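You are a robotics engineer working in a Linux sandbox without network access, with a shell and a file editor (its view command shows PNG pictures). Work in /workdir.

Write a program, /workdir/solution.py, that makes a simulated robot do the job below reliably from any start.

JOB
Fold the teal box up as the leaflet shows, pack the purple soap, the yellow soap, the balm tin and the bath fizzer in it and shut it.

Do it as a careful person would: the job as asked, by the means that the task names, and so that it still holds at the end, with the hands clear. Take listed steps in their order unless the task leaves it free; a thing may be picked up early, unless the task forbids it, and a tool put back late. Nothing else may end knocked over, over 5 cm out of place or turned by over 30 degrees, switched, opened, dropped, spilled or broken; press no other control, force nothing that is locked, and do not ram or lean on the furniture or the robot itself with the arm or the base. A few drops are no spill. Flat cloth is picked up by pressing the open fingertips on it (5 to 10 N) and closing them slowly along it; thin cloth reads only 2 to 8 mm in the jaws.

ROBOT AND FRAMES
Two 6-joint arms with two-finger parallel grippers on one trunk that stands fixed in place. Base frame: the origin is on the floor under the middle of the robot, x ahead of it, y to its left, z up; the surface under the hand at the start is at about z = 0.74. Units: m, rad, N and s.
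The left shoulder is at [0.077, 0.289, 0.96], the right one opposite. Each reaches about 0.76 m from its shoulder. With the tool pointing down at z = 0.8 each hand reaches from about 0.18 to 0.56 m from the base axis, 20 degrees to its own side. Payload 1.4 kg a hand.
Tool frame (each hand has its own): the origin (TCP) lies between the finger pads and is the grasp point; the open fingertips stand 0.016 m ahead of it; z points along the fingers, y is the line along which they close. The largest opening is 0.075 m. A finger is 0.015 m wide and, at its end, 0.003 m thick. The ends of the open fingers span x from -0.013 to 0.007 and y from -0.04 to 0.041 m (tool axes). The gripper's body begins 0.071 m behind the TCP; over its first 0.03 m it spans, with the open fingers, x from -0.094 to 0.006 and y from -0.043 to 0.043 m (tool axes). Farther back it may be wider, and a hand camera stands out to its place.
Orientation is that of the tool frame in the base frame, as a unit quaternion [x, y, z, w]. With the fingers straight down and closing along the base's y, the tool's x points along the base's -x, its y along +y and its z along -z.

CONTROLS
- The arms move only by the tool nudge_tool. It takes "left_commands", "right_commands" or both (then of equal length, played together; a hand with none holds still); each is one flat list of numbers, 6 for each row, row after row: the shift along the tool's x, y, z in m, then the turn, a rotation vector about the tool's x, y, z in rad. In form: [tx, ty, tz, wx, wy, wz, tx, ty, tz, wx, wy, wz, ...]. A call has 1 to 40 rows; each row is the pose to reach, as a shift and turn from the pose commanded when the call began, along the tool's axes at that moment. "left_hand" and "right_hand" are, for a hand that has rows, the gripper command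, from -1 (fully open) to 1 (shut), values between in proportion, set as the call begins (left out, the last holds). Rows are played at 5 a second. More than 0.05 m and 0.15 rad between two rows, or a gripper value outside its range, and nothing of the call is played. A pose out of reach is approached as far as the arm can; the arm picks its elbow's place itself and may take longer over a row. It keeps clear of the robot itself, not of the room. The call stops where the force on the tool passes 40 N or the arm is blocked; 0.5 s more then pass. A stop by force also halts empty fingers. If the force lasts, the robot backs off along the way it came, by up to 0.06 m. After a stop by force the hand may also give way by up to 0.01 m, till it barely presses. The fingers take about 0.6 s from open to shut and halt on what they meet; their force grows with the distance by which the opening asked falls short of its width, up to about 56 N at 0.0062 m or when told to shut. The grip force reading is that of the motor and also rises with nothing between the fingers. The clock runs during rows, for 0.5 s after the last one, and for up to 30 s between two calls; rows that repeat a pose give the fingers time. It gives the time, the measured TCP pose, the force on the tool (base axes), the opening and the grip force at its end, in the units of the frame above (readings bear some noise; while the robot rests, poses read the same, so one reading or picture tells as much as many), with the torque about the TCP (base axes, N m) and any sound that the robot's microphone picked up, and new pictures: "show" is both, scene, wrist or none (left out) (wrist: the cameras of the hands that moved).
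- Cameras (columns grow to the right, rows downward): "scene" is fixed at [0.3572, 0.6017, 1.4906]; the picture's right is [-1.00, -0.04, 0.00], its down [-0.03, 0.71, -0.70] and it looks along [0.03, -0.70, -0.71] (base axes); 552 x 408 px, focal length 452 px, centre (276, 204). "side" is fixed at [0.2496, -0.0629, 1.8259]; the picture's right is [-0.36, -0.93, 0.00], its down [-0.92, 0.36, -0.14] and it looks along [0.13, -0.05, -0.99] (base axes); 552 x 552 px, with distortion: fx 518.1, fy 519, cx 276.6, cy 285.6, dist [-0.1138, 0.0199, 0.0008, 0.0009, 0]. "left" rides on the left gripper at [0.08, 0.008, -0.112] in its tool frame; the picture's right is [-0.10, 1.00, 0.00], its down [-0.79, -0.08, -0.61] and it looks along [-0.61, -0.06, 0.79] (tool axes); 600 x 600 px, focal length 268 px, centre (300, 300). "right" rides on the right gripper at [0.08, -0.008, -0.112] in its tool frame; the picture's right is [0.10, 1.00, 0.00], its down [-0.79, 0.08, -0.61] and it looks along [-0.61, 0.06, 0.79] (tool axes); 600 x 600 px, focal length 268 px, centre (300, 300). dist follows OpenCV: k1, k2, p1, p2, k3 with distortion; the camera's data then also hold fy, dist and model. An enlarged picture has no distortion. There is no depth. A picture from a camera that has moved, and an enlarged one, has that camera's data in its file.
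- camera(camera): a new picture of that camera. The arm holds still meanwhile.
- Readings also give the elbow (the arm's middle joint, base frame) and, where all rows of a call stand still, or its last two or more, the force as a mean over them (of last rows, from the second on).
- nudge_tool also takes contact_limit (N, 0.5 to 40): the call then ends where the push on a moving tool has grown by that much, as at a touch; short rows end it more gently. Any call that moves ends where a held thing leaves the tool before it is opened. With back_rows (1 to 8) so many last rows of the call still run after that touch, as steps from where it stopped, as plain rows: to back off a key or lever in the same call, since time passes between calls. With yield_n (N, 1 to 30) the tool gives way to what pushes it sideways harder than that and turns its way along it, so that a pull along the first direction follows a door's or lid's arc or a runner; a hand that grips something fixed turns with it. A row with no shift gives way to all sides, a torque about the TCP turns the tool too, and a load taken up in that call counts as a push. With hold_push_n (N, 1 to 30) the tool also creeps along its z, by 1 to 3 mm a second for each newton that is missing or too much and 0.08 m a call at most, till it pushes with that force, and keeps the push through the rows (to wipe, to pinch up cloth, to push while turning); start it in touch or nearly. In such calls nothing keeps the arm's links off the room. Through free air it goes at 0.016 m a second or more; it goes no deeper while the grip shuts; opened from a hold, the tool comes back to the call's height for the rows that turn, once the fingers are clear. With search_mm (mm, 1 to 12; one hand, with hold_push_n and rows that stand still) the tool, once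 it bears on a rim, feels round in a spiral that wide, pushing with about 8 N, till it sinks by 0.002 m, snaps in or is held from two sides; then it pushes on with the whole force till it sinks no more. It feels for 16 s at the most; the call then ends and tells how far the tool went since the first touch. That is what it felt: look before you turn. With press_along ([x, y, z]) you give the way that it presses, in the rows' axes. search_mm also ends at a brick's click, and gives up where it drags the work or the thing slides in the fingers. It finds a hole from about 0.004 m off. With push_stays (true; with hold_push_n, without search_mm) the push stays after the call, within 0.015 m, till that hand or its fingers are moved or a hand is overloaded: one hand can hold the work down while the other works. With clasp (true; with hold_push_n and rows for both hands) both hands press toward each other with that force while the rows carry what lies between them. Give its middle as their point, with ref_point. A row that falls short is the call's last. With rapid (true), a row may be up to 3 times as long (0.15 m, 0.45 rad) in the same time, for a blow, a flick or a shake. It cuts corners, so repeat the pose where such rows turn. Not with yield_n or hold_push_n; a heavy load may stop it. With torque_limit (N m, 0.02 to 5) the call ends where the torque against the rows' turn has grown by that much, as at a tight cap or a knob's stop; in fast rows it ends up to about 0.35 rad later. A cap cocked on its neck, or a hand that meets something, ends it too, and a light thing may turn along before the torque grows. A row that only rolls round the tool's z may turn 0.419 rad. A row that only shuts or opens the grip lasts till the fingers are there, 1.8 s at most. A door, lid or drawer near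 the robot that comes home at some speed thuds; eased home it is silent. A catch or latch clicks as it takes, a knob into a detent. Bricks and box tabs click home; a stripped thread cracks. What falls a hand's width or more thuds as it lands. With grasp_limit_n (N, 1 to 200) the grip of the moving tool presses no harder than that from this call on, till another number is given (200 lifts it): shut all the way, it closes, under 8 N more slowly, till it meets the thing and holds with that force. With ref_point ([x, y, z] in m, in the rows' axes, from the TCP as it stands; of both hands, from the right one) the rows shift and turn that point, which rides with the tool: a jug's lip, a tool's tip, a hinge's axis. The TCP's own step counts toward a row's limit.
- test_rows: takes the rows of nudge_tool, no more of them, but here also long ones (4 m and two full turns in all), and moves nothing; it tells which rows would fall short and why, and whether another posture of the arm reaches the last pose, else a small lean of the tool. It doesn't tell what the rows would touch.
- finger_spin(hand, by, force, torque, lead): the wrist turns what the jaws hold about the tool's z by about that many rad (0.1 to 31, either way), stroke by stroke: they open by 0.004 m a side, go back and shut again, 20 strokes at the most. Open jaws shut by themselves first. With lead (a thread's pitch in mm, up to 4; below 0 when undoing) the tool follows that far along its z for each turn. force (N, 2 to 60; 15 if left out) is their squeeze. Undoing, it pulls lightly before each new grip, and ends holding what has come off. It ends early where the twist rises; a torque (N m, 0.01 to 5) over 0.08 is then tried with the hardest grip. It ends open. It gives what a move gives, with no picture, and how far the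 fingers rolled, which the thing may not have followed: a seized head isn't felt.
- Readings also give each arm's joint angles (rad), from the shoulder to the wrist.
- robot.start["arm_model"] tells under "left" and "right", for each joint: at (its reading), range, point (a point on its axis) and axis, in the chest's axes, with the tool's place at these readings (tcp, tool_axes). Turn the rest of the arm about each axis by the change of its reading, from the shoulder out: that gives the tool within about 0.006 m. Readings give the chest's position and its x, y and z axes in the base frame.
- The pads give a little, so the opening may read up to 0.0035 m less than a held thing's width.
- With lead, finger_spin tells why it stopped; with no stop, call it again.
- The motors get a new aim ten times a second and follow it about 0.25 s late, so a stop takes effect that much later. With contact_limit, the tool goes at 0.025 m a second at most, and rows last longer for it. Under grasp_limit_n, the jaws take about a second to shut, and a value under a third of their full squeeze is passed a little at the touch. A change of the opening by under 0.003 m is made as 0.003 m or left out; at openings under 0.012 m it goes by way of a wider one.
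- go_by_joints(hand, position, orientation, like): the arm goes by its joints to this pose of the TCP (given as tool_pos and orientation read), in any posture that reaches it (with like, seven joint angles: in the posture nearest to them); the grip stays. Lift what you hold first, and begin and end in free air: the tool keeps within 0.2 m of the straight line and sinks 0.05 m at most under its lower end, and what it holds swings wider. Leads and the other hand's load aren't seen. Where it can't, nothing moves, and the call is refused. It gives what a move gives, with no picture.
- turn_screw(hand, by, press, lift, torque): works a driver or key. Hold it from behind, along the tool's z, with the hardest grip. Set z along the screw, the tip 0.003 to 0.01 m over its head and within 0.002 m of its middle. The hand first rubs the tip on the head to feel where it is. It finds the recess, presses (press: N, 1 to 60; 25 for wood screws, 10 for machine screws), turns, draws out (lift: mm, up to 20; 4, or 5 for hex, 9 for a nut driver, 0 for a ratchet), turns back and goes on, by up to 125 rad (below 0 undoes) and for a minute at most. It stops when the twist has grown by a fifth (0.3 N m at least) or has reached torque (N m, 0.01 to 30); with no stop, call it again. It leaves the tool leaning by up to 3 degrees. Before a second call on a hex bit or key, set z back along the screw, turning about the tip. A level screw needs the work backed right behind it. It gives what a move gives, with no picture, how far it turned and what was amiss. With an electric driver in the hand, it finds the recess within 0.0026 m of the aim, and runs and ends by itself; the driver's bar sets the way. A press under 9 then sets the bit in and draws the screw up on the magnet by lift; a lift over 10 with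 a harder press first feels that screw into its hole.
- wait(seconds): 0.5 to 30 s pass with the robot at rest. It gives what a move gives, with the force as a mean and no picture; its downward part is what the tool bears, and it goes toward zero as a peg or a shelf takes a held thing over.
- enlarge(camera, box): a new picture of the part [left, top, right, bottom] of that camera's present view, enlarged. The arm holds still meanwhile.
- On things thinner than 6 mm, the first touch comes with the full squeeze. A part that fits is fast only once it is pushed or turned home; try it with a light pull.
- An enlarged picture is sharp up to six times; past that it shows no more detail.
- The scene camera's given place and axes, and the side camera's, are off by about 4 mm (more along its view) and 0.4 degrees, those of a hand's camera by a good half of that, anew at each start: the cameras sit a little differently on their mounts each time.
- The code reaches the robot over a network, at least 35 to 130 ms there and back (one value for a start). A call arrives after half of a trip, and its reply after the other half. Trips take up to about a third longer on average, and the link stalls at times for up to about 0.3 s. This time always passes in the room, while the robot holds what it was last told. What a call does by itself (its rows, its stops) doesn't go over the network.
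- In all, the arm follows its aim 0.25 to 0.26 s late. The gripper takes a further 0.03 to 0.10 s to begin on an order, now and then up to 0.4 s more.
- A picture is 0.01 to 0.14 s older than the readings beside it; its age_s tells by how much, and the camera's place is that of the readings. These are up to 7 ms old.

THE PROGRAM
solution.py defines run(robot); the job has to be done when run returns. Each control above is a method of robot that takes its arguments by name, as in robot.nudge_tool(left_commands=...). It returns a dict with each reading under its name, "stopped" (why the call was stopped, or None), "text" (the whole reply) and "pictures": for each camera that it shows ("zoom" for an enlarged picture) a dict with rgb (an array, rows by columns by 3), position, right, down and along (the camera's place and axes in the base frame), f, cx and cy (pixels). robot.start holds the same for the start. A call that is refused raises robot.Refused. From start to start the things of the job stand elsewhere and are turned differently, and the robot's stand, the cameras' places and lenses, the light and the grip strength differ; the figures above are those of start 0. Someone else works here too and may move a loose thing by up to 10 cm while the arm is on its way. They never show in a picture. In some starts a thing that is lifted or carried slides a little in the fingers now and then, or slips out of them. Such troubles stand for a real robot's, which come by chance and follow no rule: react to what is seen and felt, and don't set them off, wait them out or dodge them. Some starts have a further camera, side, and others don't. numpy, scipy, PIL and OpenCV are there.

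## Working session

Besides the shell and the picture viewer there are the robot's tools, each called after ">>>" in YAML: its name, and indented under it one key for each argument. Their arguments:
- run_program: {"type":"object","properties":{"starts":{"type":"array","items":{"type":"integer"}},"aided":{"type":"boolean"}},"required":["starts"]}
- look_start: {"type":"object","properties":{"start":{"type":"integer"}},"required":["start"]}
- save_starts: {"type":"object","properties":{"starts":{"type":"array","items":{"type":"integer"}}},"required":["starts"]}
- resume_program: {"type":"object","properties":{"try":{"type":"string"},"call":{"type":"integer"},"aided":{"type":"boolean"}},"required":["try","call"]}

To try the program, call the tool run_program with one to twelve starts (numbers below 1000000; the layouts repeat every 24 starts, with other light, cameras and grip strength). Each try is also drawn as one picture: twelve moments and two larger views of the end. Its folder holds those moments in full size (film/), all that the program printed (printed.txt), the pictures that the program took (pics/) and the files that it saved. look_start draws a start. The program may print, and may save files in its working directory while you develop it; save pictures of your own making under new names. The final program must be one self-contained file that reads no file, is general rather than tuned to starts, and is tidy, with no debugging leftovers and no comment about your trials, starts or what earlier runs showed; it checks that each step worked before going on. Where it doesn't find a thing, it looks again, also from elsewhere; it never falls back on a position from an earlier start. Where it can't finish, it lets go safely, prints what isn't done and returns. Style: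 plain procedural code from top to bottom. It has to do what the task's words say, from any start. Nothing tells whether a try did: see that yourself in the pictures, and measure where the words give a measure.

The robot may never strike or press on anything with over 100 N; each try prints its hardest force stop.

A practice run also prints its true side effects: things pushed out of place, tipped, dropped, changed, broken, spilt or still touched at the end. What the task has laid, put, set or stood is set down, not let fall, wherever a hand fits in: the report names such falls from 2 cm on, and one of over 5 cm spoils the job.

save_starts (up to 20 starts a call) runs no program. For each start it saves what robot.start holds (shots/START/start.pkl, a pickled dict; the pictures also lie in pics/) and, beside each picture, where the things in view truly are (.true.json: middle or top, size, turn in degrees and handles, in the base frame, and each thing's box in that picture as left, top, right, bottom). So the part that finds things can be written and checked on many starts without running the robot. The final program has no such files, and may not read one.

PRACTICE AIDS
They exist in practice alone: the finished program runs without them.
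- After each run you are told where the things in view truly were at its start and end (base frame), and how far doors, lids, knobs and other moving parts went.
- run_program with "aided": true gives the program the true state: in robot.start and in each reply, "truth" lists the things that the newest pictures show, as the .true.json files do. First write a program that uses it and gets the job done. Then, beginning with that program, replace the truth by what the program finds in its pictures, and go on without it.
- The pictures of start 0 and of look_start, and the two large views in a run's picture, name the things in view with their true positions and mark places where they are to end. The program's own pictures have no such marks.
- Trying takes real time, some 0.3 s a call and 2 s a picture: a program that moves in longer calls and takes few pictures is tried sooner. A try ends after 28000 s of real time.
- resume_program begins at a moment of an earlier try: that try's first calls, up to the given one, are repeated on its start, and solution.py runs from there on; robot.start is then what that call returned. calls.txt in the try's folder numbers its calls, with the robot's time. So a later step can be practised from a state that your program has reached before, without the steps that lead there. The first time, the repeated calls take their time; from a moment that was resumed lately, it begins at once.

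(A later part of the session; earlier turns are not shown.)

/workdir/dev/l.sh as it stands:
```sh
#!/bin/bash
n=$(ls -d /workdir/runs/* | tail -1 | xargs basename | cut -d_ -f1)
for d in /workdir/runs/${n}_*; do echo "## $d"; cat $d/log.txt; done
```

>>> run_program:
  starts: [0,1,3,4,7,10,29,30]
  aided: true

```text
start 0: the program ran to its end; ended at 276 s after 222 calls; force stops 4, the hardest at 40 N; side effects: gift box is still touched; picture: runs/106_start0/film.png
truly, at the start (base frame, m): teal box middle [0.394, 0.01, 0.741], turned -111.0 degrees; purple soap middle [0.426, 0.179, 0.751], turned 137.0 degrees; teal box inside top [0.396, 0.009, 0.743], turned -111.0 degrees; yellow soap middle [0.253, -0.265, 0.751], turned -175.0 degrees; balm tin middle [0.245, 0.231, 0.75], turned 130.0 degrees; bath fizzer middle [0.486, -0.266, 0.752], turned 159.0 degrees; teal box left front ear middle [0.34, 0.151, 0.741], turned to -0.0 degrees (shut 90.0, open 0.0); teal box wall top middle [0.279, 0.054, 0.741], turned to -0.0 degrees (shut 90.0, open 0.0); teal box front wall middle [0.302, 0.045, 0.741], turned to -0.0 degrees (shut 90.0, open 0.0); teal box inner wall middle [0.256, 0.062, 0.741], turned to 0.0 degrees (shut 90.0, open 0.0); teal box left side middle [0.434, 0.116, 0.741], turned to 0.0 degrees (shut 90.0, open 0.0); teal box right side middle [0.354, -0.096, 0.741], turned to 0.0 degrees (shut 90.0, open 0.0); teal box right front ear middle [0.26, -0.06, 0.741], turned to -0.0 degrees (shut 90.0, open 0.0); teal box right back ear middle [0.445, -0.13, 0.741], turned to 0.0 degrees (shut 90.0, open 0.0); teal box left back ear middle [0.525, 0.081, 0.741], turned to 0.0 degrees (shut 90.0, open 0.0); teal box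 back wall middle [0.486, -0.025, 0.741], turned to -0.0 degrees (shut 90.0, open 0.0)
truly, at the end (base frame, m): teal box middle [0.421, 0.078, 0.742], turned -95.0 degrees; teal box inside top [0.423, 0.077, 0.743], turned -95.0 degrees; yellow soap middle [0.387, -0.374, 0.751], turned -180.0 degrees; balm tin middle [0.298, 0.439, 0.75], turned -138.0 degrees; bath fizzer middle [0.283, -0.375, 0.752], turned 56.0 degrees; teal box right side middle [0.412, -0.035, 0.746], turned to 11.4 degrees (shut 90.0, open 0.0); teal box right front ear middle [0.312, -0.027, 0.746], turned to 0.0 degrees (shut 90.0, open 0.0); teal box front wall middle [0.323, 0.085, 0.742], turned to 0.3 degrees (shut 90.0, open 0.0); teal box right back ear middle [0.51, -0.042, 0.746], turned to 0.2 degrees (shut 90.0, open 0.0); teal box wall top middle [0.299, 0.087, 0.742], turned to -0.1 degrees (shut 90.0, open 0.0); teal box inner wall middle [0.274, 0.089, 0.742], turned to -0.0 degrees (shut 90.0, open 0.0); teal box back wall middle [0.519, 0.07, 0.742], turned to 0.0 degrees (shut 90.0, open 0.0); teal box left side middle [0.43, 0.19, 0.746], turned to 11.9 degrees (shut 90.0, open 0.0); teal box right lid wing middle [0.607, -0.041, 0.742], turned to 0.0 degrees (shut 90.0, open 0.0); teal box left front ear middle [0.33, 0.198, 0.746], turned to -0.1 degrees (shut 90.0, open 0.0); teal box lid middle [0.612, 0.062, 0.742], turned to -0.0 degrees (shut 90.0, open 0.0)
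truly, parts that move: teal box left front ear turns from 90 (shut) to 0 (open) degrees: -0 at the start, -0.1 to -0 on the way, -0.1 at the end; teal box wall top turns from 90 (shut) to 0 (open) degrees: -0 at the start, -0.1 to -0 on the way, -0.1 at the end; teal box front wall turns from 90 (shut) to 0 (open) degrees: -0 at the start, -0 to 0.4 on the way, 0.3 at the end; teal box inner wall turns from 90 (shut) to 0 (open) degrees: 0 at the start, 0 to 0 on the way, -0 at the end; teal box left side turns from 90 (shut) to 0 (open) degrees: 0 at the start, 0 to 31.3 on the way, 11.9 at the end; teal box right side turns from 90 (shut) to 0 (open) degrees: 0 at the start, 0 to 23.5 on the way, 11.4 at the end; teal box right front ear turns from 90 (shut) to 0 (open) degrees: -0 at the start, -0 to 0.1 on the way, 0 at the end; teal box right back ear turns from 90 (shut) to 0 (open) degrees: 0 at the start, 0 to 0.2 on the way, 0.2 at the end

start 1: the program ran to its end; ended at 267 s after 215 calls; force stops 3, the hardest at 40 N; side effects: gift box right side is still touched; picture: runs/106_start1/film.png
truly, at the start (base frame, m): teal box middle [0.417, 0.082, 0.741], turned -86.0 degrees; purple soap middle [0.517, 0.274, 0.751], turned 9.0 degrees; teal box inside top [0.418, 0.082, 0.743], turned -86.0 degrees; yellow soap middle [0.409, -0.383, 0.751], turned 153.0 degrees; balm tin middle [0.338, 0.294, 0.75], turned -80.0 degrees; bath fizzer middle [0.62, -0.145, 0.752], turned -24.0 degrees; teal box left front ear middle [0.309, 0.188, 0.741], turned to -0.0 degrees (shut 90.0, open 0.0); teal box left side middle [0.409, 0.194, 0.741], turned to 0.0 degrees (shut 90.0, open 0.0); teal box front wall middle [0.319, 0.075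, 0.741], turned to -0.0 degrees (shut 90.0, open 0.0); teal box wall top middle [0.294, 0.074, 0.741], turned to -0.0 degrees (shut 90.0, open 0.0); teal box inner wall middle [0.269, 0.072, 0.741], turned to 0.0 degrees (shut 90.0, open 0.0); teal box left back ear middle [0.507, 0.2, 0.741], turned to 0.0 degrees (shut 90.0, open 0.0); teal box right front ear middle [0.324, -0.038, 0.741], turned to -0.0 degrees (shut 90.0, open 0.0); teal box back wall middle [0.515, 0.088, 0.741], turned to -0.0 degrees (shut 90.0, open 0.0); teal box right side middle [0.424, -0.031, 0.741], turned to 0.0 degrees (shut 90.0, open 0.0); teal box left lid wing middle [0.604, 0.197, 0.741], turned to 0.0 degrees (shut 90.0, open 0.0)
truly, at the end (base frame, m): teal box middle [0.422, 0.07, 0.742], turned -85.0 degrees; teal box inside top [0.424, 0.07, 0.743], turned -85.0 degrees; yellow soap middle [0.409, -0.383, 0.751], turned 153.0 degrees; balm tin middle [0.293, 0.441, 0.75], turned -47.0 degrees; bath fizzer middle [0.286, -0.368, 0.752], turned -146.0 degrees; teal box right side middle [0.431, -0.042, 0.746], turned to 11.5 degrees (shut 90.0, open 0.0); teal box right front ear middle [0.331, -0.05, 0.746], turned to 0.1 degrees (shut 90.0, open 0.0); teal box front wall middle [0.324, 0.062, 0.742], turned to 0.3 degrees (shut 90.0, open 0.0); teal box right back ear middle [0.529, -0.034, 0.746], turned to 0.1 degrees (shut 90.0, open 0.0); teal box wall top middle [0.299, 0.06, 0.742], turned to -0.1 degrees (shut 90.0, open 0.0); teal box inner wall middle [0.275, 0.058, 0.742], turned to -0.1 degrees (shut 90.0, open 0.0); teal box back wall middle [0.52, 0.078, 0.742], turned to 0.0 degrees (shut 90.0, open 0.0); teal box left side middle [0.413, 0.182, 0.748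], turned to 16.6 degrees (shut 90.0, open 0.0); teal box left front ear middle [0.313, 0.174, 0.748], turned to -0.1 degrees (shut 90.0, open 0.0); teal box right lid wing middle [0.624, -0.017, 0.742], turned to 0.1 degrees (shut 90.0, open 0.0); teal box lid middle [0.613, 0.085, 0.742], turned to -0.0 degrees (shut 90.0, open 0.0)
truly, parts that move: teal box left front ear turns from 90 (shut) to 0 (open) degrees: -0 at the start, -0.1 to -0 on the way, -0.1 at the end; teal box left side turns from 90 (shut) to 0 (open) degrees: 0 at the start, 0 to 47.5 on the way, 16.6 at the end; teal box front wall turns from 90 (shut) to 0 (open) degrees: -0 at the start, -0 to 0.5 on the way, 0.3 at the end; teal box wall top turns from 90 (shut) to 0 (open) degrees: -0 at the start, -0.1 to -0 on the way, -0.1 at the end; teal box inner wall turns from 90 (shut) to 0 (open) degrees: 0 at the start, -0.1 to 0 on the way, -0.1 at the end; teal box left back ear turns from 90 (shut) to 0 (open) degrees: 0 at the start, 0 to 0.1 on the way, 0 at the end; teal box right front ear turns from 90 (shut) to 0 (open) degrees: -0 at the start, -0 to 0.2 on the way, 0.1 at the end; teal box back wall turns from 90 (shut) to 0 (open) degrees: -0 at the start, -0 to -0 on the way, 0 at the end

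start 3: the program ran to its end; ended at 319 s after 247 calls; force stops 0; side effects: gift box is still touched; picture: runs/106_start3/film.png
truly, at the start (base frame, m): teal box middle [0.385, 0.051, 0.741], turned -48.0 degrees; purple soap middle [0.44, 0.322, 0.751], turned -97.0 degrees; teal box inside top [0.386, 0.052, 0.743], turned -48.0 degrees; yellow soap middle [0.382, -0.248, 0.751], turned 100.0 degrees; balm tin middle [0.271, 0.351, 0.75], turned -93.0 degrees; bath fizzer middle [0.502, -0.255, 0.752], turned -157.0 degrees; teal box wall top middle [0.293, -0.032, 0.741], turned to -0.0 degrees (shut 90.0, open 0.0); teal box inner wall middle [0.275, -0.048, 0.741], turned to 0.0 degrees (shut 90.0, open 0.0); teal box front wall middle [0.312, -0.015, 0.741], turned to -0.0 degrees (shut 90.0, open 0.0); teal box right front ear middle [0.386, -0.1, 0.741], turned to -0.0 degrees (shut 90.0, open 0.0); teal box left back ear middle [0.381, 0.2, 0.741], turned to 0.0 degrees (shut 90.0, open 0.0); teal box left side middle [0.309, 0.135, 0.741], turned to 0.0 degrees (shut 90.0, open 0.0); teal box right side middle [0.461, -0.033, 0.741], turned to 0.0 degrees (shut 90.0, open 0.0); teal box left lid wing middle [0.459, 0.258, 0.741], turned to 0.0 degrees (shut 90.0, open 0.0); teal box left front ear middle [0.234, 0.067, 0.741], turned to -0.0 degrees (shut 90.0, open 0.0); teal box back wall middle [0.458, 0.117, 0.741], turned to -0.0 degrees (shut 90.0, open 0.0)
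truly, at the end (base frame, m): teal box middle [0.416, 0.065, 0.741], turned -90.0 degrees; teal box inside top [0.417, 0.065, 0.743], turned -90.0 degrees; yellow soap middle [0.38, -0.371, 0.751], turned 180.0 degrees; balm tin middle [0.298, 0.436, 0.75], turned -106.0 degrees; bath fizzer middle [0.28, -0.369, 0.752], turned 99.0 degrees; teal box right side middle [0.415, -0.048, 0.742], turned to 0.0 degrees (shut 90.0, open 0.0); teal box right front ear middle [0.315, -0.048, 0.742], turned to 0.2 degrees (shut 90.0, open 0.0); teal box front wall middle [0.318, 0.065, 0.742], turned to 0.1 degrees (shut 90.0, open 0.0); teal box wall top middle [0.293, 0.065, 0.742], turned to -0.1 degrees (shut 90.0, open 0.0); teal box right back ear middle [0.513, -0.048, 0.742], turned to 0.6 degrees (shut 90.0, open 0.0); teal box inner wall middle [0.268, 0.065, 0.742], turned to -0.0 degrees (shut 90.0, open 0.0); teal box back wall middle [0.514, 0.065, 0.742], turned to 0.0 degrees (shut 90.0, open 0.0); teal box left side middle [0.416, 0.177, 0.748], turned to 18.0 degrees (shut 90.0, open 0.0); teal box left front ear middle [0.316, 0.177, 0.748], turned to -0.0 degrees (shut 90.0, open 0.0); teal box right lid wing middle [0.61, -0.039, 0.742], turned to 0.0 degrees (shut 90.0, open 0.0); teal box left back ear middle [0.514, 0.176, 0.748], turned to 0.0 degrees (shut 90.0, open 0.0)
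truly, parts that move: teal box wall top turns from 90 (shut) to 0 (open) degrees: -0 at the start, -0.1 to -0 on the way, -0.1 at the end; teal box inner wall turns from 90 (shut) to 0 (open) degrees: 0 at the start, 0 to 0 on the way, -0 at the end; teal box front wall turns from 90 (shut) to 0 (open) degrees: -0 at the start, -0 to 0.3 on the way, 0.1 at the end; teal box right front ear turns from 90 (shut) to 0 (open) degrees: -0 at the start, -0 to 0.2 on the way, 0.2 at the end; teal box left back ear turns from 90 (shut) to 0 (open) degrees: 0 at the start, 0 to 0 on the way, 0 at the end; teal box left side turns from 90 (shut) to 0 (open) degrees: 0 at the start, 0 to 46.6 on the way, 18 at the end; teal box right side turns from 90 (shut) to 0 (open) degrees: 0 at the start, 0 to 1.3 on the way, 0 at the end; teal box left lid wing turns from 90 (shut) to 0 (open) degrees: 0 at the start, 0 to 0 on the way, 0 at the end

start 4: the program ran to its end; ended at 1139 s after 825 calls; force stops 1, the hardest at 40 N; side effects: none; picture: runs/106_start4/film.png
truly, at the start (base frame, m): teal box middle [0.456, -0.064, 0.741], turned -102.0 degrees; purple soap middle [0.367, 0.288, 0.751], turned 32.0 degrees; teal box inside top [0.458, -0.064, 0.743], turned -102.0 degrees; yellow soap middle [0.516, -0.263, 0.751], turned -139.0 degrees; balm tin middle [0.615, 0.089, 0.75], turned 100.0 degrees; bath fizzer middle [0.488, -0.423, 0.752], turned 87.0 degrees; teal box inner wall middle [0.312, -0.032, 0.741], turned to 0.0 degrees (shut 90.0, open 0.0); teal box left front ear middle [0.383, 0.068, 0.741], turned to -0.0 degrees (shut 90.0, open 0.0); teal box wall top middle [0.336, -0.037, 0.741], turned to -0.0 degrees (shut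 90.0, open 0.0); teal box front wall middle [0.36, -0.042, 0.741], turned to -0.0 degrees (shut 90.0, open 0.0); teal box left side middle [0.481, 0.047, 0.741], turned to 0.0 degrees (shut 90.0, open 0.0); teal box right front ear middle [0.334, -0.152, 0.741], turned to -0.0 degrees (shut 90.0, open 0.0); teal box right side middle [0.432, -0.174, 0.741], turned to 0.0 degrees (shut 90.0, open 0.0); teal box left back ear middle [0.576, 0.026, 0.741], turned to 0.0 degrees (shut 90.0, open 0.0); teal box back wall middle [0.552, -0.085, 0.741], turned to -0.0 degrees (shut 90.0, open 0.0); teal box right back ear middle [0.527, -0.195, 0.741], turned to 0.0 degrees (shut 90.0, open 0.0)
truly, at the end (base frame, m): teal box middle [0.373, -0.079, 0.741], turned -2.0 degrees; teal box inside top [0.373, -0.077, 0.743], turned -2.0 degrees; yellow soap middle [0.335, -0.091, 0.754], turned 177.0 degrees; balm tin middle [0.413, -0.039, 0.753], turned 123.0 degrees; bath fizzer middle [0.41, -0.094, 0.755], turned -177.0 degrees; teal box wall top middle [0.371, -0.152, 0.785], turned to 87.7 degrees (shut 90.0, open 0.0); teal box left front ear middle [0.307, -0.15, 0.763], turned to 89.5 degrees (shut 90.0, open 0.0); teal box left lid wing middle [0.289, -0.073, 0.767], turned to 98.8 degrees (shut 90.0, open 0.0); teal box lid middle [0.374, -0.073, 0.783], turned to 92.5 degrees (shut 90.0, open 0.0); teal box left side middle [0.282, -0.076, 0.763], turned to 89.2 degrees (shut 90.0, open 0.0); teal box lid flap middle [0.371, -0.145, 0.765], turned to 87.3 degrees (shut 90.0, open 0.0); teal box inner wall middle [0.371, -0.149, 0.764], turned to 91.3 degrees (shut 90.0, open 0.0); teal box front wall middle [0.371, -0.156, 0.763], turned to 89.3 degrees (shut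 90.0, open 0.0); teal box left back ear middle [0.308, -0.004, 0.763], turned to 89.4 degrees (shut 90.0, open 0.0); teal box right front ear middle [0.436, -0.154, 0.763], turned to 89.5 degrees (shut 90.0, open 0.0); teal box back wall middle [0.376, -0.002, 0.763], turned to 88.5 degrees (shut 90.0, open 0.0)
truly, parts that move: teal box inner wall turns from 90 (shut) to 0 (open) degrees: 0 at the start, 0 to 108.7 on the way, 91.3 at the end; teal box left front ear turns from 90 (shut) to 0 (open) degrees: -0 at the start, -2.1 to 146.1 on the way, 89.5 at the end; teal box wall top turns from 90 (shut) to 0 (open) degrees: -0 at the start, -0 to 99.3 on the way, 87.7 at the end; teal box front wall turns from 90 (shut) to 0 (open) degrees: -0 at the start, -0 to 92.2 on the way, 89.3 at the end; teal box left side turns from 90 (shut) to 0 (open) degrees: 0 at the start, 0 to 135.4 on the way, 89.2 at the end; teal box right front ear turns from 90 (shut) to 0 (open) degrees: -0 at the start, -1.8 to 157.5 on the way, 89.5 at the end; teal box right side turns from 90 (shut) to 0 (open) degrees: 0 at the start, 0 to 135.2 on the way, 89.2 at the end; teal box left back ear turns from 90 (shut) to 0 (open) degrees: 0 at the start, -2.1 to 145.3 on the way, 89.4 at the end

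start 7: the program ran to its end; ended at 1023 s after 712 calls; force stops 0; side effects: none; picture: runs/106_start7/film.png
truly, at the start (base frame, m): teal box middle [0.338, -0.02, 0.741], turned -121.0 degrees; purple soap middle [0.295, 0.186, 0.751], turned -87.0 degrees; teal box inside top [0.339, -0.021, 0.743], turned -121.0 degrees; yellow soap middle [0.467, -0.314, 0.751], turned 113.0 degrees; balm tin middle [0.441, 0.221, 0.75], turned -100.0 degrees; bath fizzer middle [0.371, -0.275, 0.752], turned 64.0 degrees; teal box wall top middle [0.232, 0.043, 0.741], turned to -0.0 degrees (shut 90.0, open 0.0); teal box front wall middle [0.253, 0.031, 0.741], turned to -0.0 degrees (shut 90.0, open 0.0); teal box inner wall middle [0.211, 0.056, 0.741], turned to 0.0 degrees (shut 90.0, open 0.0); teal box left front ear middle [0.31, 0.128, 0.741], turned to -0.0 degrees (shut 90.0, open 0.0); teal box left side middle [0.396, 0.077, 0.741], turned to 0.0 degrees (shut 90.0, open 0.0); teal box right front ear middle [0.193, -0.065, 0.741], turned to -0.0 degrees (shut 90.0, open 0.0); teal box right side middle [0.279, -0.117, 0.741], turned to 0.0 degrees (shut 90.0, open 0.0); teal box right back ear middle [0.363, -0.167, 0.741], turned to 0.0 degrees (shut 90.0, open 0.0); teal box back wall middle [0.422, -0.071, 0.741], turned to -0.0 degrees (shut 90.0, open 0.0); teal box left back ear middle [0.479, 0.026, 0.741], turned to 0.0 degrees (shut 90.0, open 0.0)
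truly, at the end (base frame, m): teal box middle [0.375, -0.07, 0.741], turned 1.0 degrees; purple soap middle [0.339, -0.036, 0.754], turned -1.0 degrees; teal box inside top [0.375, -0.068, 0.743], turned 1.0 degrees; yellow soap middle [0.336, -0.088, 0.754], turned -179.0 degrees; balm tin middle [0.416, -0.033, 0.753], turned -91.0 degrees; bath fizzer middle [0.41, -0.088, 0.755], turned 58.0 degrees; teal box wall top middle [0.376, -0.143, 0.785], turned to 89.0 degrees (shut 90.0, open 0.0); teal box left front ear middle [0.311, -0.144, 0.763], turned to 89.5 degrees (shut 90.0, open 0.0); teal box left lid wing middle [0.29, -0.067, 0.767], turned to 96.8 degrees (shut 90.0, open 0.0); teal box lid middle [0.375, -0.064, 0.783], turned to 92.3 degrees (shut 90.0, open 0.0); teal box left side middle [0.283, -0.071, 0.763], turned to 89.2 degrees (shut 90.0, open 0.0); teal box lid flap middle [0.376, -0.136, 0.765], turned to 87.5 degrees (shut 90.0, open 0.0); teal box inner wall middle [0.376, -0.14, 0.764], turned to 90.0 degrees (shut 90.0, open 0.0); teal box front wall middle [0.376, -0.147, 0.763], turned to 89.3 degrees (shut 90.0, open 0.0); teal box left back ear middle [0.307, 0.003, 0.763], turned to 89.4 degrees (shut 90.0, open 0.0); teal box right front ear middle [0.44, -0.143, 0.763], turned to 89.5 degrees (shut 90.0, open 0.0)
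truly, parts that move: teal box wall top turns from 90 (shut) to 0 (open) degrees: -0 at the start, -0 to 97.7 on the way, 89 at the end; teal box front wall turns from 90 (shut) to 0 (open) degrees: -0 at the start, -0 to 91.5 on the way, 89.3 at the end; teal box inner wall turns from 90 (shut) to 0 (open) degrees: 0 at the start, 0 to 109 on the way, 90 at the end; teal box left front ear turns from 90 (shut) to 0 (open) degrees: -0 at the start, -3.3 to 147.6 on the way, 89.5 at the end; teal box left side turns from 90 (shut) to 0 (open) degrees: 0 at the start, 0 to 135.9 on the way, 89.2 at the end; teal box right front ear turns from 90 (shut) to 0 (open) degrees: -0 at the start, -0 to 153.8 on the way, 89.5 at the end; teal box right side turns from 90 (shut) to 0 (open) degrees: 0 at the start, 0 to 130.9 on the way, 89.2 at the end; teal box right back ear turns from 90 (shut) to 0 (open) degrees: 0 at the start, 0 to 149.3 on the way, 89.4 at the end

start 10: the program ran to its end; ended at 942 s after 679 calls; force stops 0; side effects: none; picture: runs/106_start10/film.png
truly, at the start (base frame, m): teal box middle [0.43, 0.084, 0.741], turned -94.0 degrees; purple soap middle [0.534, 0.324, 0.751], turned -108.0 degrees; teal box inside top [0.431, 0.084, 0.743], turned -94.0 degrees; yellow soap middle [0.508, -0.258, 0.751], turned 133.0 degrees; balm tin middle [0.377, 0.331, 0.75], turned -15.0 degrees; bath fizzer middle [0.49, -0.114, 0.752], turned 73.0 degrees; teal box left front ear middle [0.337, 0.203, 0.741], turned to -0.0 degrees (shut 90.0, open 0.0); teal box left side middle [0.437, 0.197, 0.741], turned to 0.0 degrees (shut 90.0, open 0.0); teal box front wall middle [0.332, 0.091, 0.741], turned to -0.0 degrees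 (shut 90.0, open 0.0); teal box left back ear middle [0.535, 0.19, 0.741], turned to 0.0 degrees (shut 90.0, open 0.0); teal box wall top middle [0.307, 0.092, 0.741], turned to -0.0 degrees (shut 90.0, open 0.0); teal box inner wall middle [0.282, 0.094, 0.741], turned to 0.0 degrees (shut 90.0, open 0.0); teal box back wall middle [0.528, 0.077, 0.741], turned to -0.0 degrees (shut 90.0, open 0.0); teal box left lid wing middle [0.63, 0.174, 0.741], turned to 0.0 degrees (shut 90.0, open 0.0); teal box right front ear middle [0.322, -0.022, 0.741], turned to -0.0 degrees (shut 90.0, open 0.0); teal box right side middle [0.422, -0.029, 0.741], turned to 0.0 degrees (shut 90.0, open 0.0)
truly, at the end (base frame, m): teal box middle [0.369, -0.07, 0.741], turned 0.0 degrees; teal box inside top [0.369, -0.069, 0.743], turned 0.0 degrees; yellow soap middle [0.406, -0.086, 0.754], turned 180.0 degrees; balm tin middle [0.409, -0.031, 0.753], turned -21.0 degrees; bath fizzer middle [0.327, -0.085, 0.755], turned -23.0 degrees; teal box wall top middle [0.368, -0.144, 0.785], turned to 87.5 degrees (shut 90.0, open 0.0); teal box left front ear middle [0.304, -0.143, 0.763], turned to 89.5 degrees (shut 90.0, open 0.0); teal box left lid wing middle [0.283, -0.066, 0.767], turned to 94.7 degrees (shut 90.0, open 0.0); teal box lid middle [0.369, -0.064, 0.783], turned to 92.6 degrees (shut 90.0, open 0.0); teal box lid flap middle [0.368, -0.136, 0.765], turned to 87.1 degrees (shut 90.0, open 0.0); teal box left side middle [0.277, -0.07, 0.763], turned to 89.2 degrees (shut 90.0, open 0.0); teal box inner wall middle [0.368, -0.14, 0.764], turned to 91.5 degrees (shut 90.0, open 0.0); teal box front wall middle [0.368, -0.147, 0.763], turned to 89.3 degrees (shut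 90.0, open 0.0); teal box right front ear middle [0.433, -0.144, 0.763], turned to 89.5 degrees (shut 90.0, open 0.0); teal box left back ear middle [0.302, 0.004, 0.763], turned to 89.4 degrees (shut 90.0, open 0.0); teal box back wall middle [0.37, 0.007, 0.763], turned to 88.2 degrees (shut 90.0, open 0.0)
truly, parts that move: teal box left front ear turns from 90 (shut) to 0 (open) degrees: -0 at the start, -2.1 to 149.3 on the way, 89.5 at the end; teal box left side turns from 90 (shut) to 0 (open) degrees: 0 at the start, 0 to 135.4 on the way, 89.2 at the end; teal box front wall turns from 90 (shut) to 0 (open) degrees: -0 at the start, -0 to 91.5 on the way, 89.3 at the end; teal box left back ear turns from 90 (shut) to 0 (open) degrees: 0 at the start, -2.1 to 144.7 on the way, 89.4 at the end; teal box wall top turns from 90 (shut) to 0 (open) degrees: -0 at the start, -0 to 98.2 on the way, 87.5 at the end; teal box inner wall turns from 90 (shut) to 0 (open) degrees: 0 at the start, 0 to 110.3 on the way, 91.5 at the end; teal box back wall turns from 90 (shut) to 0 (open) degrees: -0 at the start, -1 to 90.6 on the way, 88.2 at the end; teal box left lid wing turns from 90 (shut) to 0 (open) degrees: 0 at the start, 0 to 161.2 on the way, 94.7 at the end

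start 29: the program ran to its end; ended at 585 s after 419 calls; force stops 1, the hardest at 40 N; side effects: none; picture: runs/106_start29/film.png
truly, at the start (base frame, m): teal box middle [0.311, 0.036, 0.741], turned -113.0 degrees; purple soap middle [0.261, 0.307, 0.751], turned -16.0 degrees; teal box inside top [0.313, 0.036, 0.743], turned -113.0 degrees; yellow soap middle [0.245, -0.38, 0.751], turned 60.0 degrees; balm tin middle [0.509, 0.145, 0.75], turned 39.0 degrees; bath fizzer middle [0.232, -0.254, 0.752], turned 128.0 degrees; teal box right lid wing middle [0.449, -0.135, 0.741], turned to 0.0 degrees (shut 90.0, open 0.0); teal box right back ear middle [0.357, -0.106, 0.741], turned to 0.0 degrees (shut 90.0, open 0.0); teal box front wall middle [0.221, 0.075, 0.741], turned to -0.0 degrees (shut 90.0, open 0.0); teal box wall top middle [0.198, 0.085, 0.741], turned to -0.0 degrees (shut 90.0, open 0.0); teal box inner wall middle [0.176, 0.095, 0.741], turned to 0.0 degrees (shut 90.0, open 0.0); teal box left front ear middle [0.264, 0.18, 0.741], turned to -0.0 degrees (shut 90.0, open 0.0); teal box right side middle [0.267, -0.068, 0.741], turned to 0.0 degrees (shut 90.0, open 0.0); teal box left side middle [0.356, 0.14, 0.741], turned to 0.0 degrees (shut 90.0, open 0.0); teal box lid middle [0.487, -0.039, 0.741], turned to 0.0 degrees (shut 90.0, open 0.0); leaflet middle [0.594, -0.39, 0.873], turned -78.0 degrees
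truly, at the end (base frame, m): teal box middle [0.404, 0.117, 0.742], turned -90.0 degrees; purple soap middle [0.302, 0.438, 0.751], turned -1.0 degrees; teal box inside top [0.406, 0.117, 0.743], turned -90.0 degrees; yellow soap middle [0.245, -0.38, 0.751], turned 60.0 degrees; balm tin middle [0.394, 0.434, 0.75], turned 150.0 degrees; bath fizzer middle [0.378, -0.371, 0.752], turned 51.0 degrees; teal box left front ear middle [0.328, 0.188, 0.77], turned to 84.1 degrees (shut 90.0, open 0.0); teal box right front ear middle [0.304, 0.022, 0.763], turned to 1.4 degrees (shut 90.0, open 0.0); teal box front wall middle [0.306, 0.117, 0.742], turned to 0.1 degrees (shut 90.0, open 0.0); teal box wall top middle [0.281, 0.116, 0.742], turned to -0.1 degrees (shut 90.0, open 0.0); teal box inner wall middle [0.257, 0.116, 0.742], turned to -0.1 degrees (shut 90.0, open 0.0); teal box left side middle [0.404, 0.214, 0.762], turned to 73.7 degrees (shut 90.0, open 0.0); teal box right side middle [0.405, 0.021, 0.763], turned to 79.9 degrees (shut 90.0, open 0.0); teal box left back ear middle [0.481, 0.191, 0.769], turned to 82.3 degrees (shut 90.0, open 0.0); teal box back wall middle [0.503, 0.117, 0.742], turned to -0.0 degrees (shut 90.0, open 0.0); teal box right back ear middle [0.502, 0.022, 0.763], turned to 1.4 degrees (shut 90.0, open 0.0)
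truly, parts that move: teal box right lid wing turns from 90 (shut) to 0 (open) degrees: 0 at the start, 0 to 0 on the way, 0 at the end; teal box right back ear turns from 90 (shut) to 0 (open) degrees: 0 at the start, -1.4 to 1.5 on the way, 1.4 at the end; teal box front wall turns from 90 (shut) to 0 (open) degrees: -0 at the start, -0 to 0.5 on the way, 0.1 at the end; teal box wall top turns from 90 (shut) to 0 (open) degrees: -0 at the start, -0.1 to -0 on the way, -0.1 at the end; teal box inner wall turns from 90 (shut) to 0 (open) degrees: 0 at the start, -0.1 to 0 on the way, -0.1 at the end; teal box left front ear turns from 90 (shut) to 0 (open) degrees: -0 at the start, -6.4 to 146 on the way, 84.1 at the end; teal box right side turns from 90 (shut) to 0 (open) degrees: 0 at the start, 0 to 135 on the way, 79.9 at the end; teal box left side turns from 90 (shut) to 0 (open) degrees: 0 at the start, 0 to 137.5 on the way, 73.7 at the end

start 30: the program ran to its end; ended at 366 s after 306 calls; force stops 2, the hardest at 40 N; side effects: gift box is still touched; picture: runs/106_start30/film.png
truly, at the start (base frame, m): teal box middle [0.436, -0.015, 0.741], turned -96.0 degrees; purple soap middle [0.405, 0.209, 0.751], turned -13.0 degrees; teal box inside top [0.438, -0.015, 0.743], turned -96.0 degrees; yellow soap middle [0.422, -0.248, 0.751], turned -63.0 degrees; balm tin middle [0.595, 0.199, 0.75], turned 30.0 degrees; bath fizzer middle [0.31, -0.252, 0.752], turned 74.0 degrees; teal box right front ear middle [0.325, -0.117, 0.741], turned to -0.0 degrees (shut 90.0, open 0.0); teal box left front ear middle [0.348, 0.108, 0.741], turned to -0.0 degrees (shut 90.0, open 0.0); teal box wall top middle [0.314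, -0.002, 0.741], turned to -0.0 degrees (shut 90.0, open 0.0); teal box front wall middle [0.338, -0.004, 0.741], turned to -0.0 degrees (shut 90.0, open 0.0); teal box inner wall middle [0.289, 0.001, 0.741], turned to 0.0 degrees (shut 90.0, open 0.0); teal box right side middle [0.424, -0.127, 0.741], turned to 0.0 degrees (shut 90.0, open 0.0); teal box left side middle [0.448, 0.098, 0.741], turned to 0.0 degrees (shut 90.0, open 0.0); teal box right back ear middle [0.521, -0.137, 0.741], turned to 0.0 degrees (shut 90.0, open 0.0); teal box back wall middle [0.534, -0.025, 0.741], turned to -0.0 degrees (shut 90.0, open 0.0); teal box left back ear middle [0.545, 0.087, 0.741], turned to 0.0 degrees (shut 90.0, open 0.0)
truly, at the end (base frame, m): teal box middle [0.418, 0.063, 0.741], turned -89.0 degrees; purple soap middle [0.306, 0.432, 0.751], turned -2.0 degrees; teal box inside top [0.42, 0.063, 0.743], turned -89.0 degrees; yellow soap middle [0.364, -0.377, 0.751], turned -2.0 degrees; balm tin middle [0.399, 0.427, 0.75], turned 61.0 degrees; bath fizzer middle [0.267, -0.374, 0.752], turned 45.0 degrees; teal box right side middle [0.42, -0.05, 0.742], turned to 0.5 degrees (shut 90.0, open 0.0); teal box right front ear middle [0.32, -0.052, 0.742], turned to 0.0 degrees (shut 90.0, open 0.0); teal box front wall middle [0.32, 0.061, 0.742], turned to 0.4 degrees (shut 90.0, open 0.0); teal box wall top middle [0.295, 0.061, 0.742], turned to -0.1 degrees (shut 90.0, open 0.0); teal box right back ear middle [0.517, -0.049, 0.742], turned to 0.2 degrees (shut 90.0, open 0.0); teal box inner wall middle [0.271, 0.061, 0.742], turned to -0.0 degrees (shut 90.0, open 0.0); teal box back wall middle [0.517, 0.064, 0.742], turned to 0.0 degrees (shut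 90.0, open 0.0); teal box left side middle [0.417, 0.175, 0.746], turned to 12.1 degrees (shut 90.0, open 0.0); teal box left front ear middle [0.316, 0.174, 0.746], turned to -0.1 degrees (shut 90.0, open 0.0); teal box right lid wing middle [0.614, -0.038, 0.742], turned to 0.0 degrees (shut 90.0, open 0.0)
truly, parts that move: teal box right front ear turns from 90 (shut) to 0 (open) degrees: -0 at the start, -0 to 0.1 on the way, 0 at the end; teal box left front ear turns from 90 (shut) to 0 (open) degrees: -0 at the start, -0.1 to -0 on the way, -0.1 at the end; teal box wall top turns from 90 (shut) to 0 (open) degrees: -0 at the start, -0.1 to -0 on the way, -0.1 at the end; teal box front wall turns from 90 (shut) to 0 (open) degrees: -0 at the start, -0 to 0.6 on the way, 0.4 at the end; teal box inner wall turns from 90 (shut) to 0 (open) degrees: 0 at the start, -0.1 to 0 on the way, -0 at the end; teal box right side turns from 90 (shut) to 0 (open) degrees: 0 at the start, 0 to 8.6 on the way, 0.5 at the end; teal box left side turns from 90 (shut) to 0 (open) degrees: 0 at the start, 0 to 39.9 on the way, 12.1 at the end; teal box right back ear turns from 90 (shut) to 0 (open) degrees: 0 at the start, 0 to 0.2 on the way, 0.2 at the end
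```

```bash
cd /workdir; dev/l.sh | grep "##\|!!\| end \|DONE\|Failed" | grep -v "LOOK True\|heard: click" | cut -c1-190
```

```text
## /workdir/runs/106_start0
153 !!FAILED crease_side ['left'] the finger slid off the left side
175 !!STOP 135 stopped in row 3 (left hand): the force on the tool passed its limit at 40 N (the readings are from after the stop); the commanded pose is now the measured one []
176 !!FAILED crease_side ['left'] a move was cut short
202 !!FAILED crease_side ['right'] the finger slid off the right side
228 !!STOP 182 stopped in row 3 (left hand): the force on the tool passed its limit at 40 N (the readings are from after the stop); the commanded pose is now the measured one []
229 !!FAILED crease_side ['right'] a move was cut short
249 !!STOP 201 stopped in row 3 (left hand): the force on the tool passed its limit at 40 N (the readings are from after the stop); the commanded pose is now the measured one []
251 !!FAILED crease_side ['right'] a move was cut short
274 !!STOP 222 stopped in row 3 (left hand): the force on the tool passed its limit at 40 N (the readings are from after the stop); the commanded pose is now the measured one []
276 !!FAILED crease_side ['right'] a move was cut short
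    raise Failed('a move was cut short')
<run_path>.Failed: a move was cut short
## /workdir/runs/106_start1
121 !!FAILED crease_side ['left'] the finger slid off the left side
181 !!FAILED crease_side ['right'] the finger slid off the right side
206 !!STOP 165 stopped in row 3 (left hand): the force on the tool passed its limit at 40 N (the readings are from after the stop); the commanded pose is now the measured one []
207 !!FAILED crease_side ['right'] a move was cut short
228 !!STOP 184 stopped in row 3 (left hand): the force on the tool passed its limit at 40 N (the readings are from after the stop); the commanded pose is now the measured one []
230 !!FAILED crease_side ['right'] a move was cut short
265 !!STOP 215 stopped in row 3 (left hand): the force on the tool passed its limit at 40 N (the readings are from after the stop); the commanded pose is now the measured one []
267 !!FAILED crease_side ['right'] a move was cut short
    raise Failed('a move was cut short')
<run_path>.Failed: a move was cut short
## /workdir/runs/106_start10
297 !!LIMIT right joint 3 0.4 call 208 fold_ears
638 !!FAILED fold_flap ['right wing'] the right wing does not stay in
941 end bw=88.2 fw=89.3 iw=91.5 lbe=89.4 lfe=89.5 ls=89.2 lw=94.7 lid=92.6 rfe=89.5 tuck=87.1 wt=87.5 [[0.369, -0.07, 0.741], 0.0, 0]
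941 DONE
## /workdir/runs/106_start29
172 !!STOP 131 stopped in row 3 (left hand): the force on the tool passed its limit at 40 N (the readings are from after the stop); the commanded pose is now the measured one []
173 !!FAILED crease_side ['right'] a move was cut short
196 !!FAILED crease_side ['right'] the finger slid off the right side
220 !!FAILED crease_side ['right'] the finger slid off the right side
337 !!FAILED fold_side ['right'] the finger slid off the right side
494 !!STOP 368 stopped in row 3 (right hand): the arm was blocked; the commanded pose is now the measured one []
495 !!FAILED fold_ears ['right'] a move was cut short
511 !!STOP 380 stopped in row 3 (right hand): the arm was blocked; the commanded pose is now the measured one []
512 !!FAILED fold_ears ['right'] a move was cut short
528 !!STOP 392 stopped in row 3 (right hand): the arm was blocked; the commanded pose is now the measured one []
529 !!FAILED fold_ears ['right'] a move was cut short
554 !!LIMIT right joint 3 7.9 call 407 fold_ears
557 !!LIMIT right joint 3 3.1 call 408 fold_ears
583 !!FAILED fold_ears ['right'] the right ears do not stay in
    clear_table(); fold_tray(); pack_things(); shut_lid(); ALL('end'); LOG('DONE')
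    raise Failed(f'the {h} ears do not stay in')
<run_path>.Failed: the right ears do not stay in
## /workdir/runs/106_start3
174 !!FAILED crease_side ['left'] the finger slid off the left side
235 !!FAILED crease_side ['right'] the finger slid off the right side
257 !!FAILED crease_side ['right'] the finger slid off the right side
280 !!FAILED crease_side ['right'] the finger slid off the right side
318 !!FAILED crease_side ['right'] the finger slid off the right side
    clear_table(); fold_tray(); pack_things(); shut_lid(); ALL('end'); LOG('DONE')
    raise Failed(f'the finger slid off the {name}')
<run_path>.Failed: the finger slid off the right side
## /workdir/runs/106_start30
70 !!STOP 54 stopped in row 8 (left hand): the held thing left the tool; the commanded pose is now the measured one []
73 !!FAILED park ['purple soap'] a move was cut short
81 !!FAILED park ['purple soap'] the purple soap has been moved
152 !!FAILED crease_side ['left'] the finger slid off the left side
172 !!STOP 136 stopped in row 3 (left hand): the force on the tool passed its limit at 40 N (the readings are from after the stop); the commanded pose is now the measured one []
173 !!FAILED crease_side ['left'] a move was cut short
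206 !!STOP 169 stopped in row 4 (left hand): the force on the tool passed its limit at 40 N (the readings are from after the stop); the commanded pose is now the measured one []
207 !!FAILED crease_side ['left'] a move was cut short
278 !!FAILED crease_side ['right'] the finger slid off the right side
304 !!FAILED crease_side ['right'] the finger slid off the right side
342 !!FAILED crease_side ['right'] the finger slid off the right side
366 !!FAILED crease_side ['right'] the finger slid off the right side
    clear_table(); fold_tray(); pack_things(); shut_lid(); ALL('end'); LOG('DONE')
    raise Failed(f'the finger slid off the {name}')
<run_path>.Failed: the finger slid off the right side
## /workdir/runs/106_start4
83 !!UNSEEN yellow soap
158 !!STOP 121 stopped in row 1 (left hand): the force on the tool passed its limit at 40 N (the readings are from after the stop); the commanded pose is now the measured one []
159 !!FAILED crease_side ['left'] a move was cut short
185 !!FAILED crease_side ['right'] the finger slid off the right side
212 !!FAILED crease_side ['right'] the finger slid off the right side
378 !!LIMIT right joint 3 3.2 call 283 fold_ears
381 !!LIMIT right joint 3 9.1 call 285 fold_ears
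390 !!LIMIT right joint 3 9.1 call 287 fold_ears
392 !!LIMIT right joint 3 4.5 call 288 fold_ears
582 !!FAILED pack ['yellow soap'] the yellow soap has been moved
593 !!FAILED pack ['yellow soap'] the yellow soap has been moved
772 !!FAILED fold_flap ['right wing'] the right wing does not stay in
818 !!FAILED fold_flap ['right wing'] the right wing does not stay in
864 !!STOP 605 None ['proached as far as the arm can: row 6 (row 6: the arm would meet the other arm; short by 0.009 m and 0.07 rad)']
866 !!FAILED fold_flap ['left wing'] a move was cut short
1138 end bw=88.5 fw=89.3 iw=91.3 lbe=89.4 lfe=89.5 ls=89.2 lw=98.8 lid=92.5 rfe=89.5 tuck=87.3 wt=87.7 [[0.373, -0.079, 0.741], -2.0, 0]
1138 DONE
## /workdir/runs/106_start7
276 !!FAILED fold_side ['right'] the right side does not stay up
310 !!FAILED fold_side ['right'] the right side does not stay up
415 !!LIMIT right joint 3 7.7 call 286 fold_ears
418 !!LIMIT right joint 3 3.1 call 287 fold_ears
1021 end fw=89.3 iw=90.0 lbe=89.4 lfe=89.5 ls=89.2 lw=96.8 lid=92.3 rfe=89.5 tuck=87.5 wt=89.0 [[0.375, -0.07, 0.741], 1.0, 0]
1021 DONE
```

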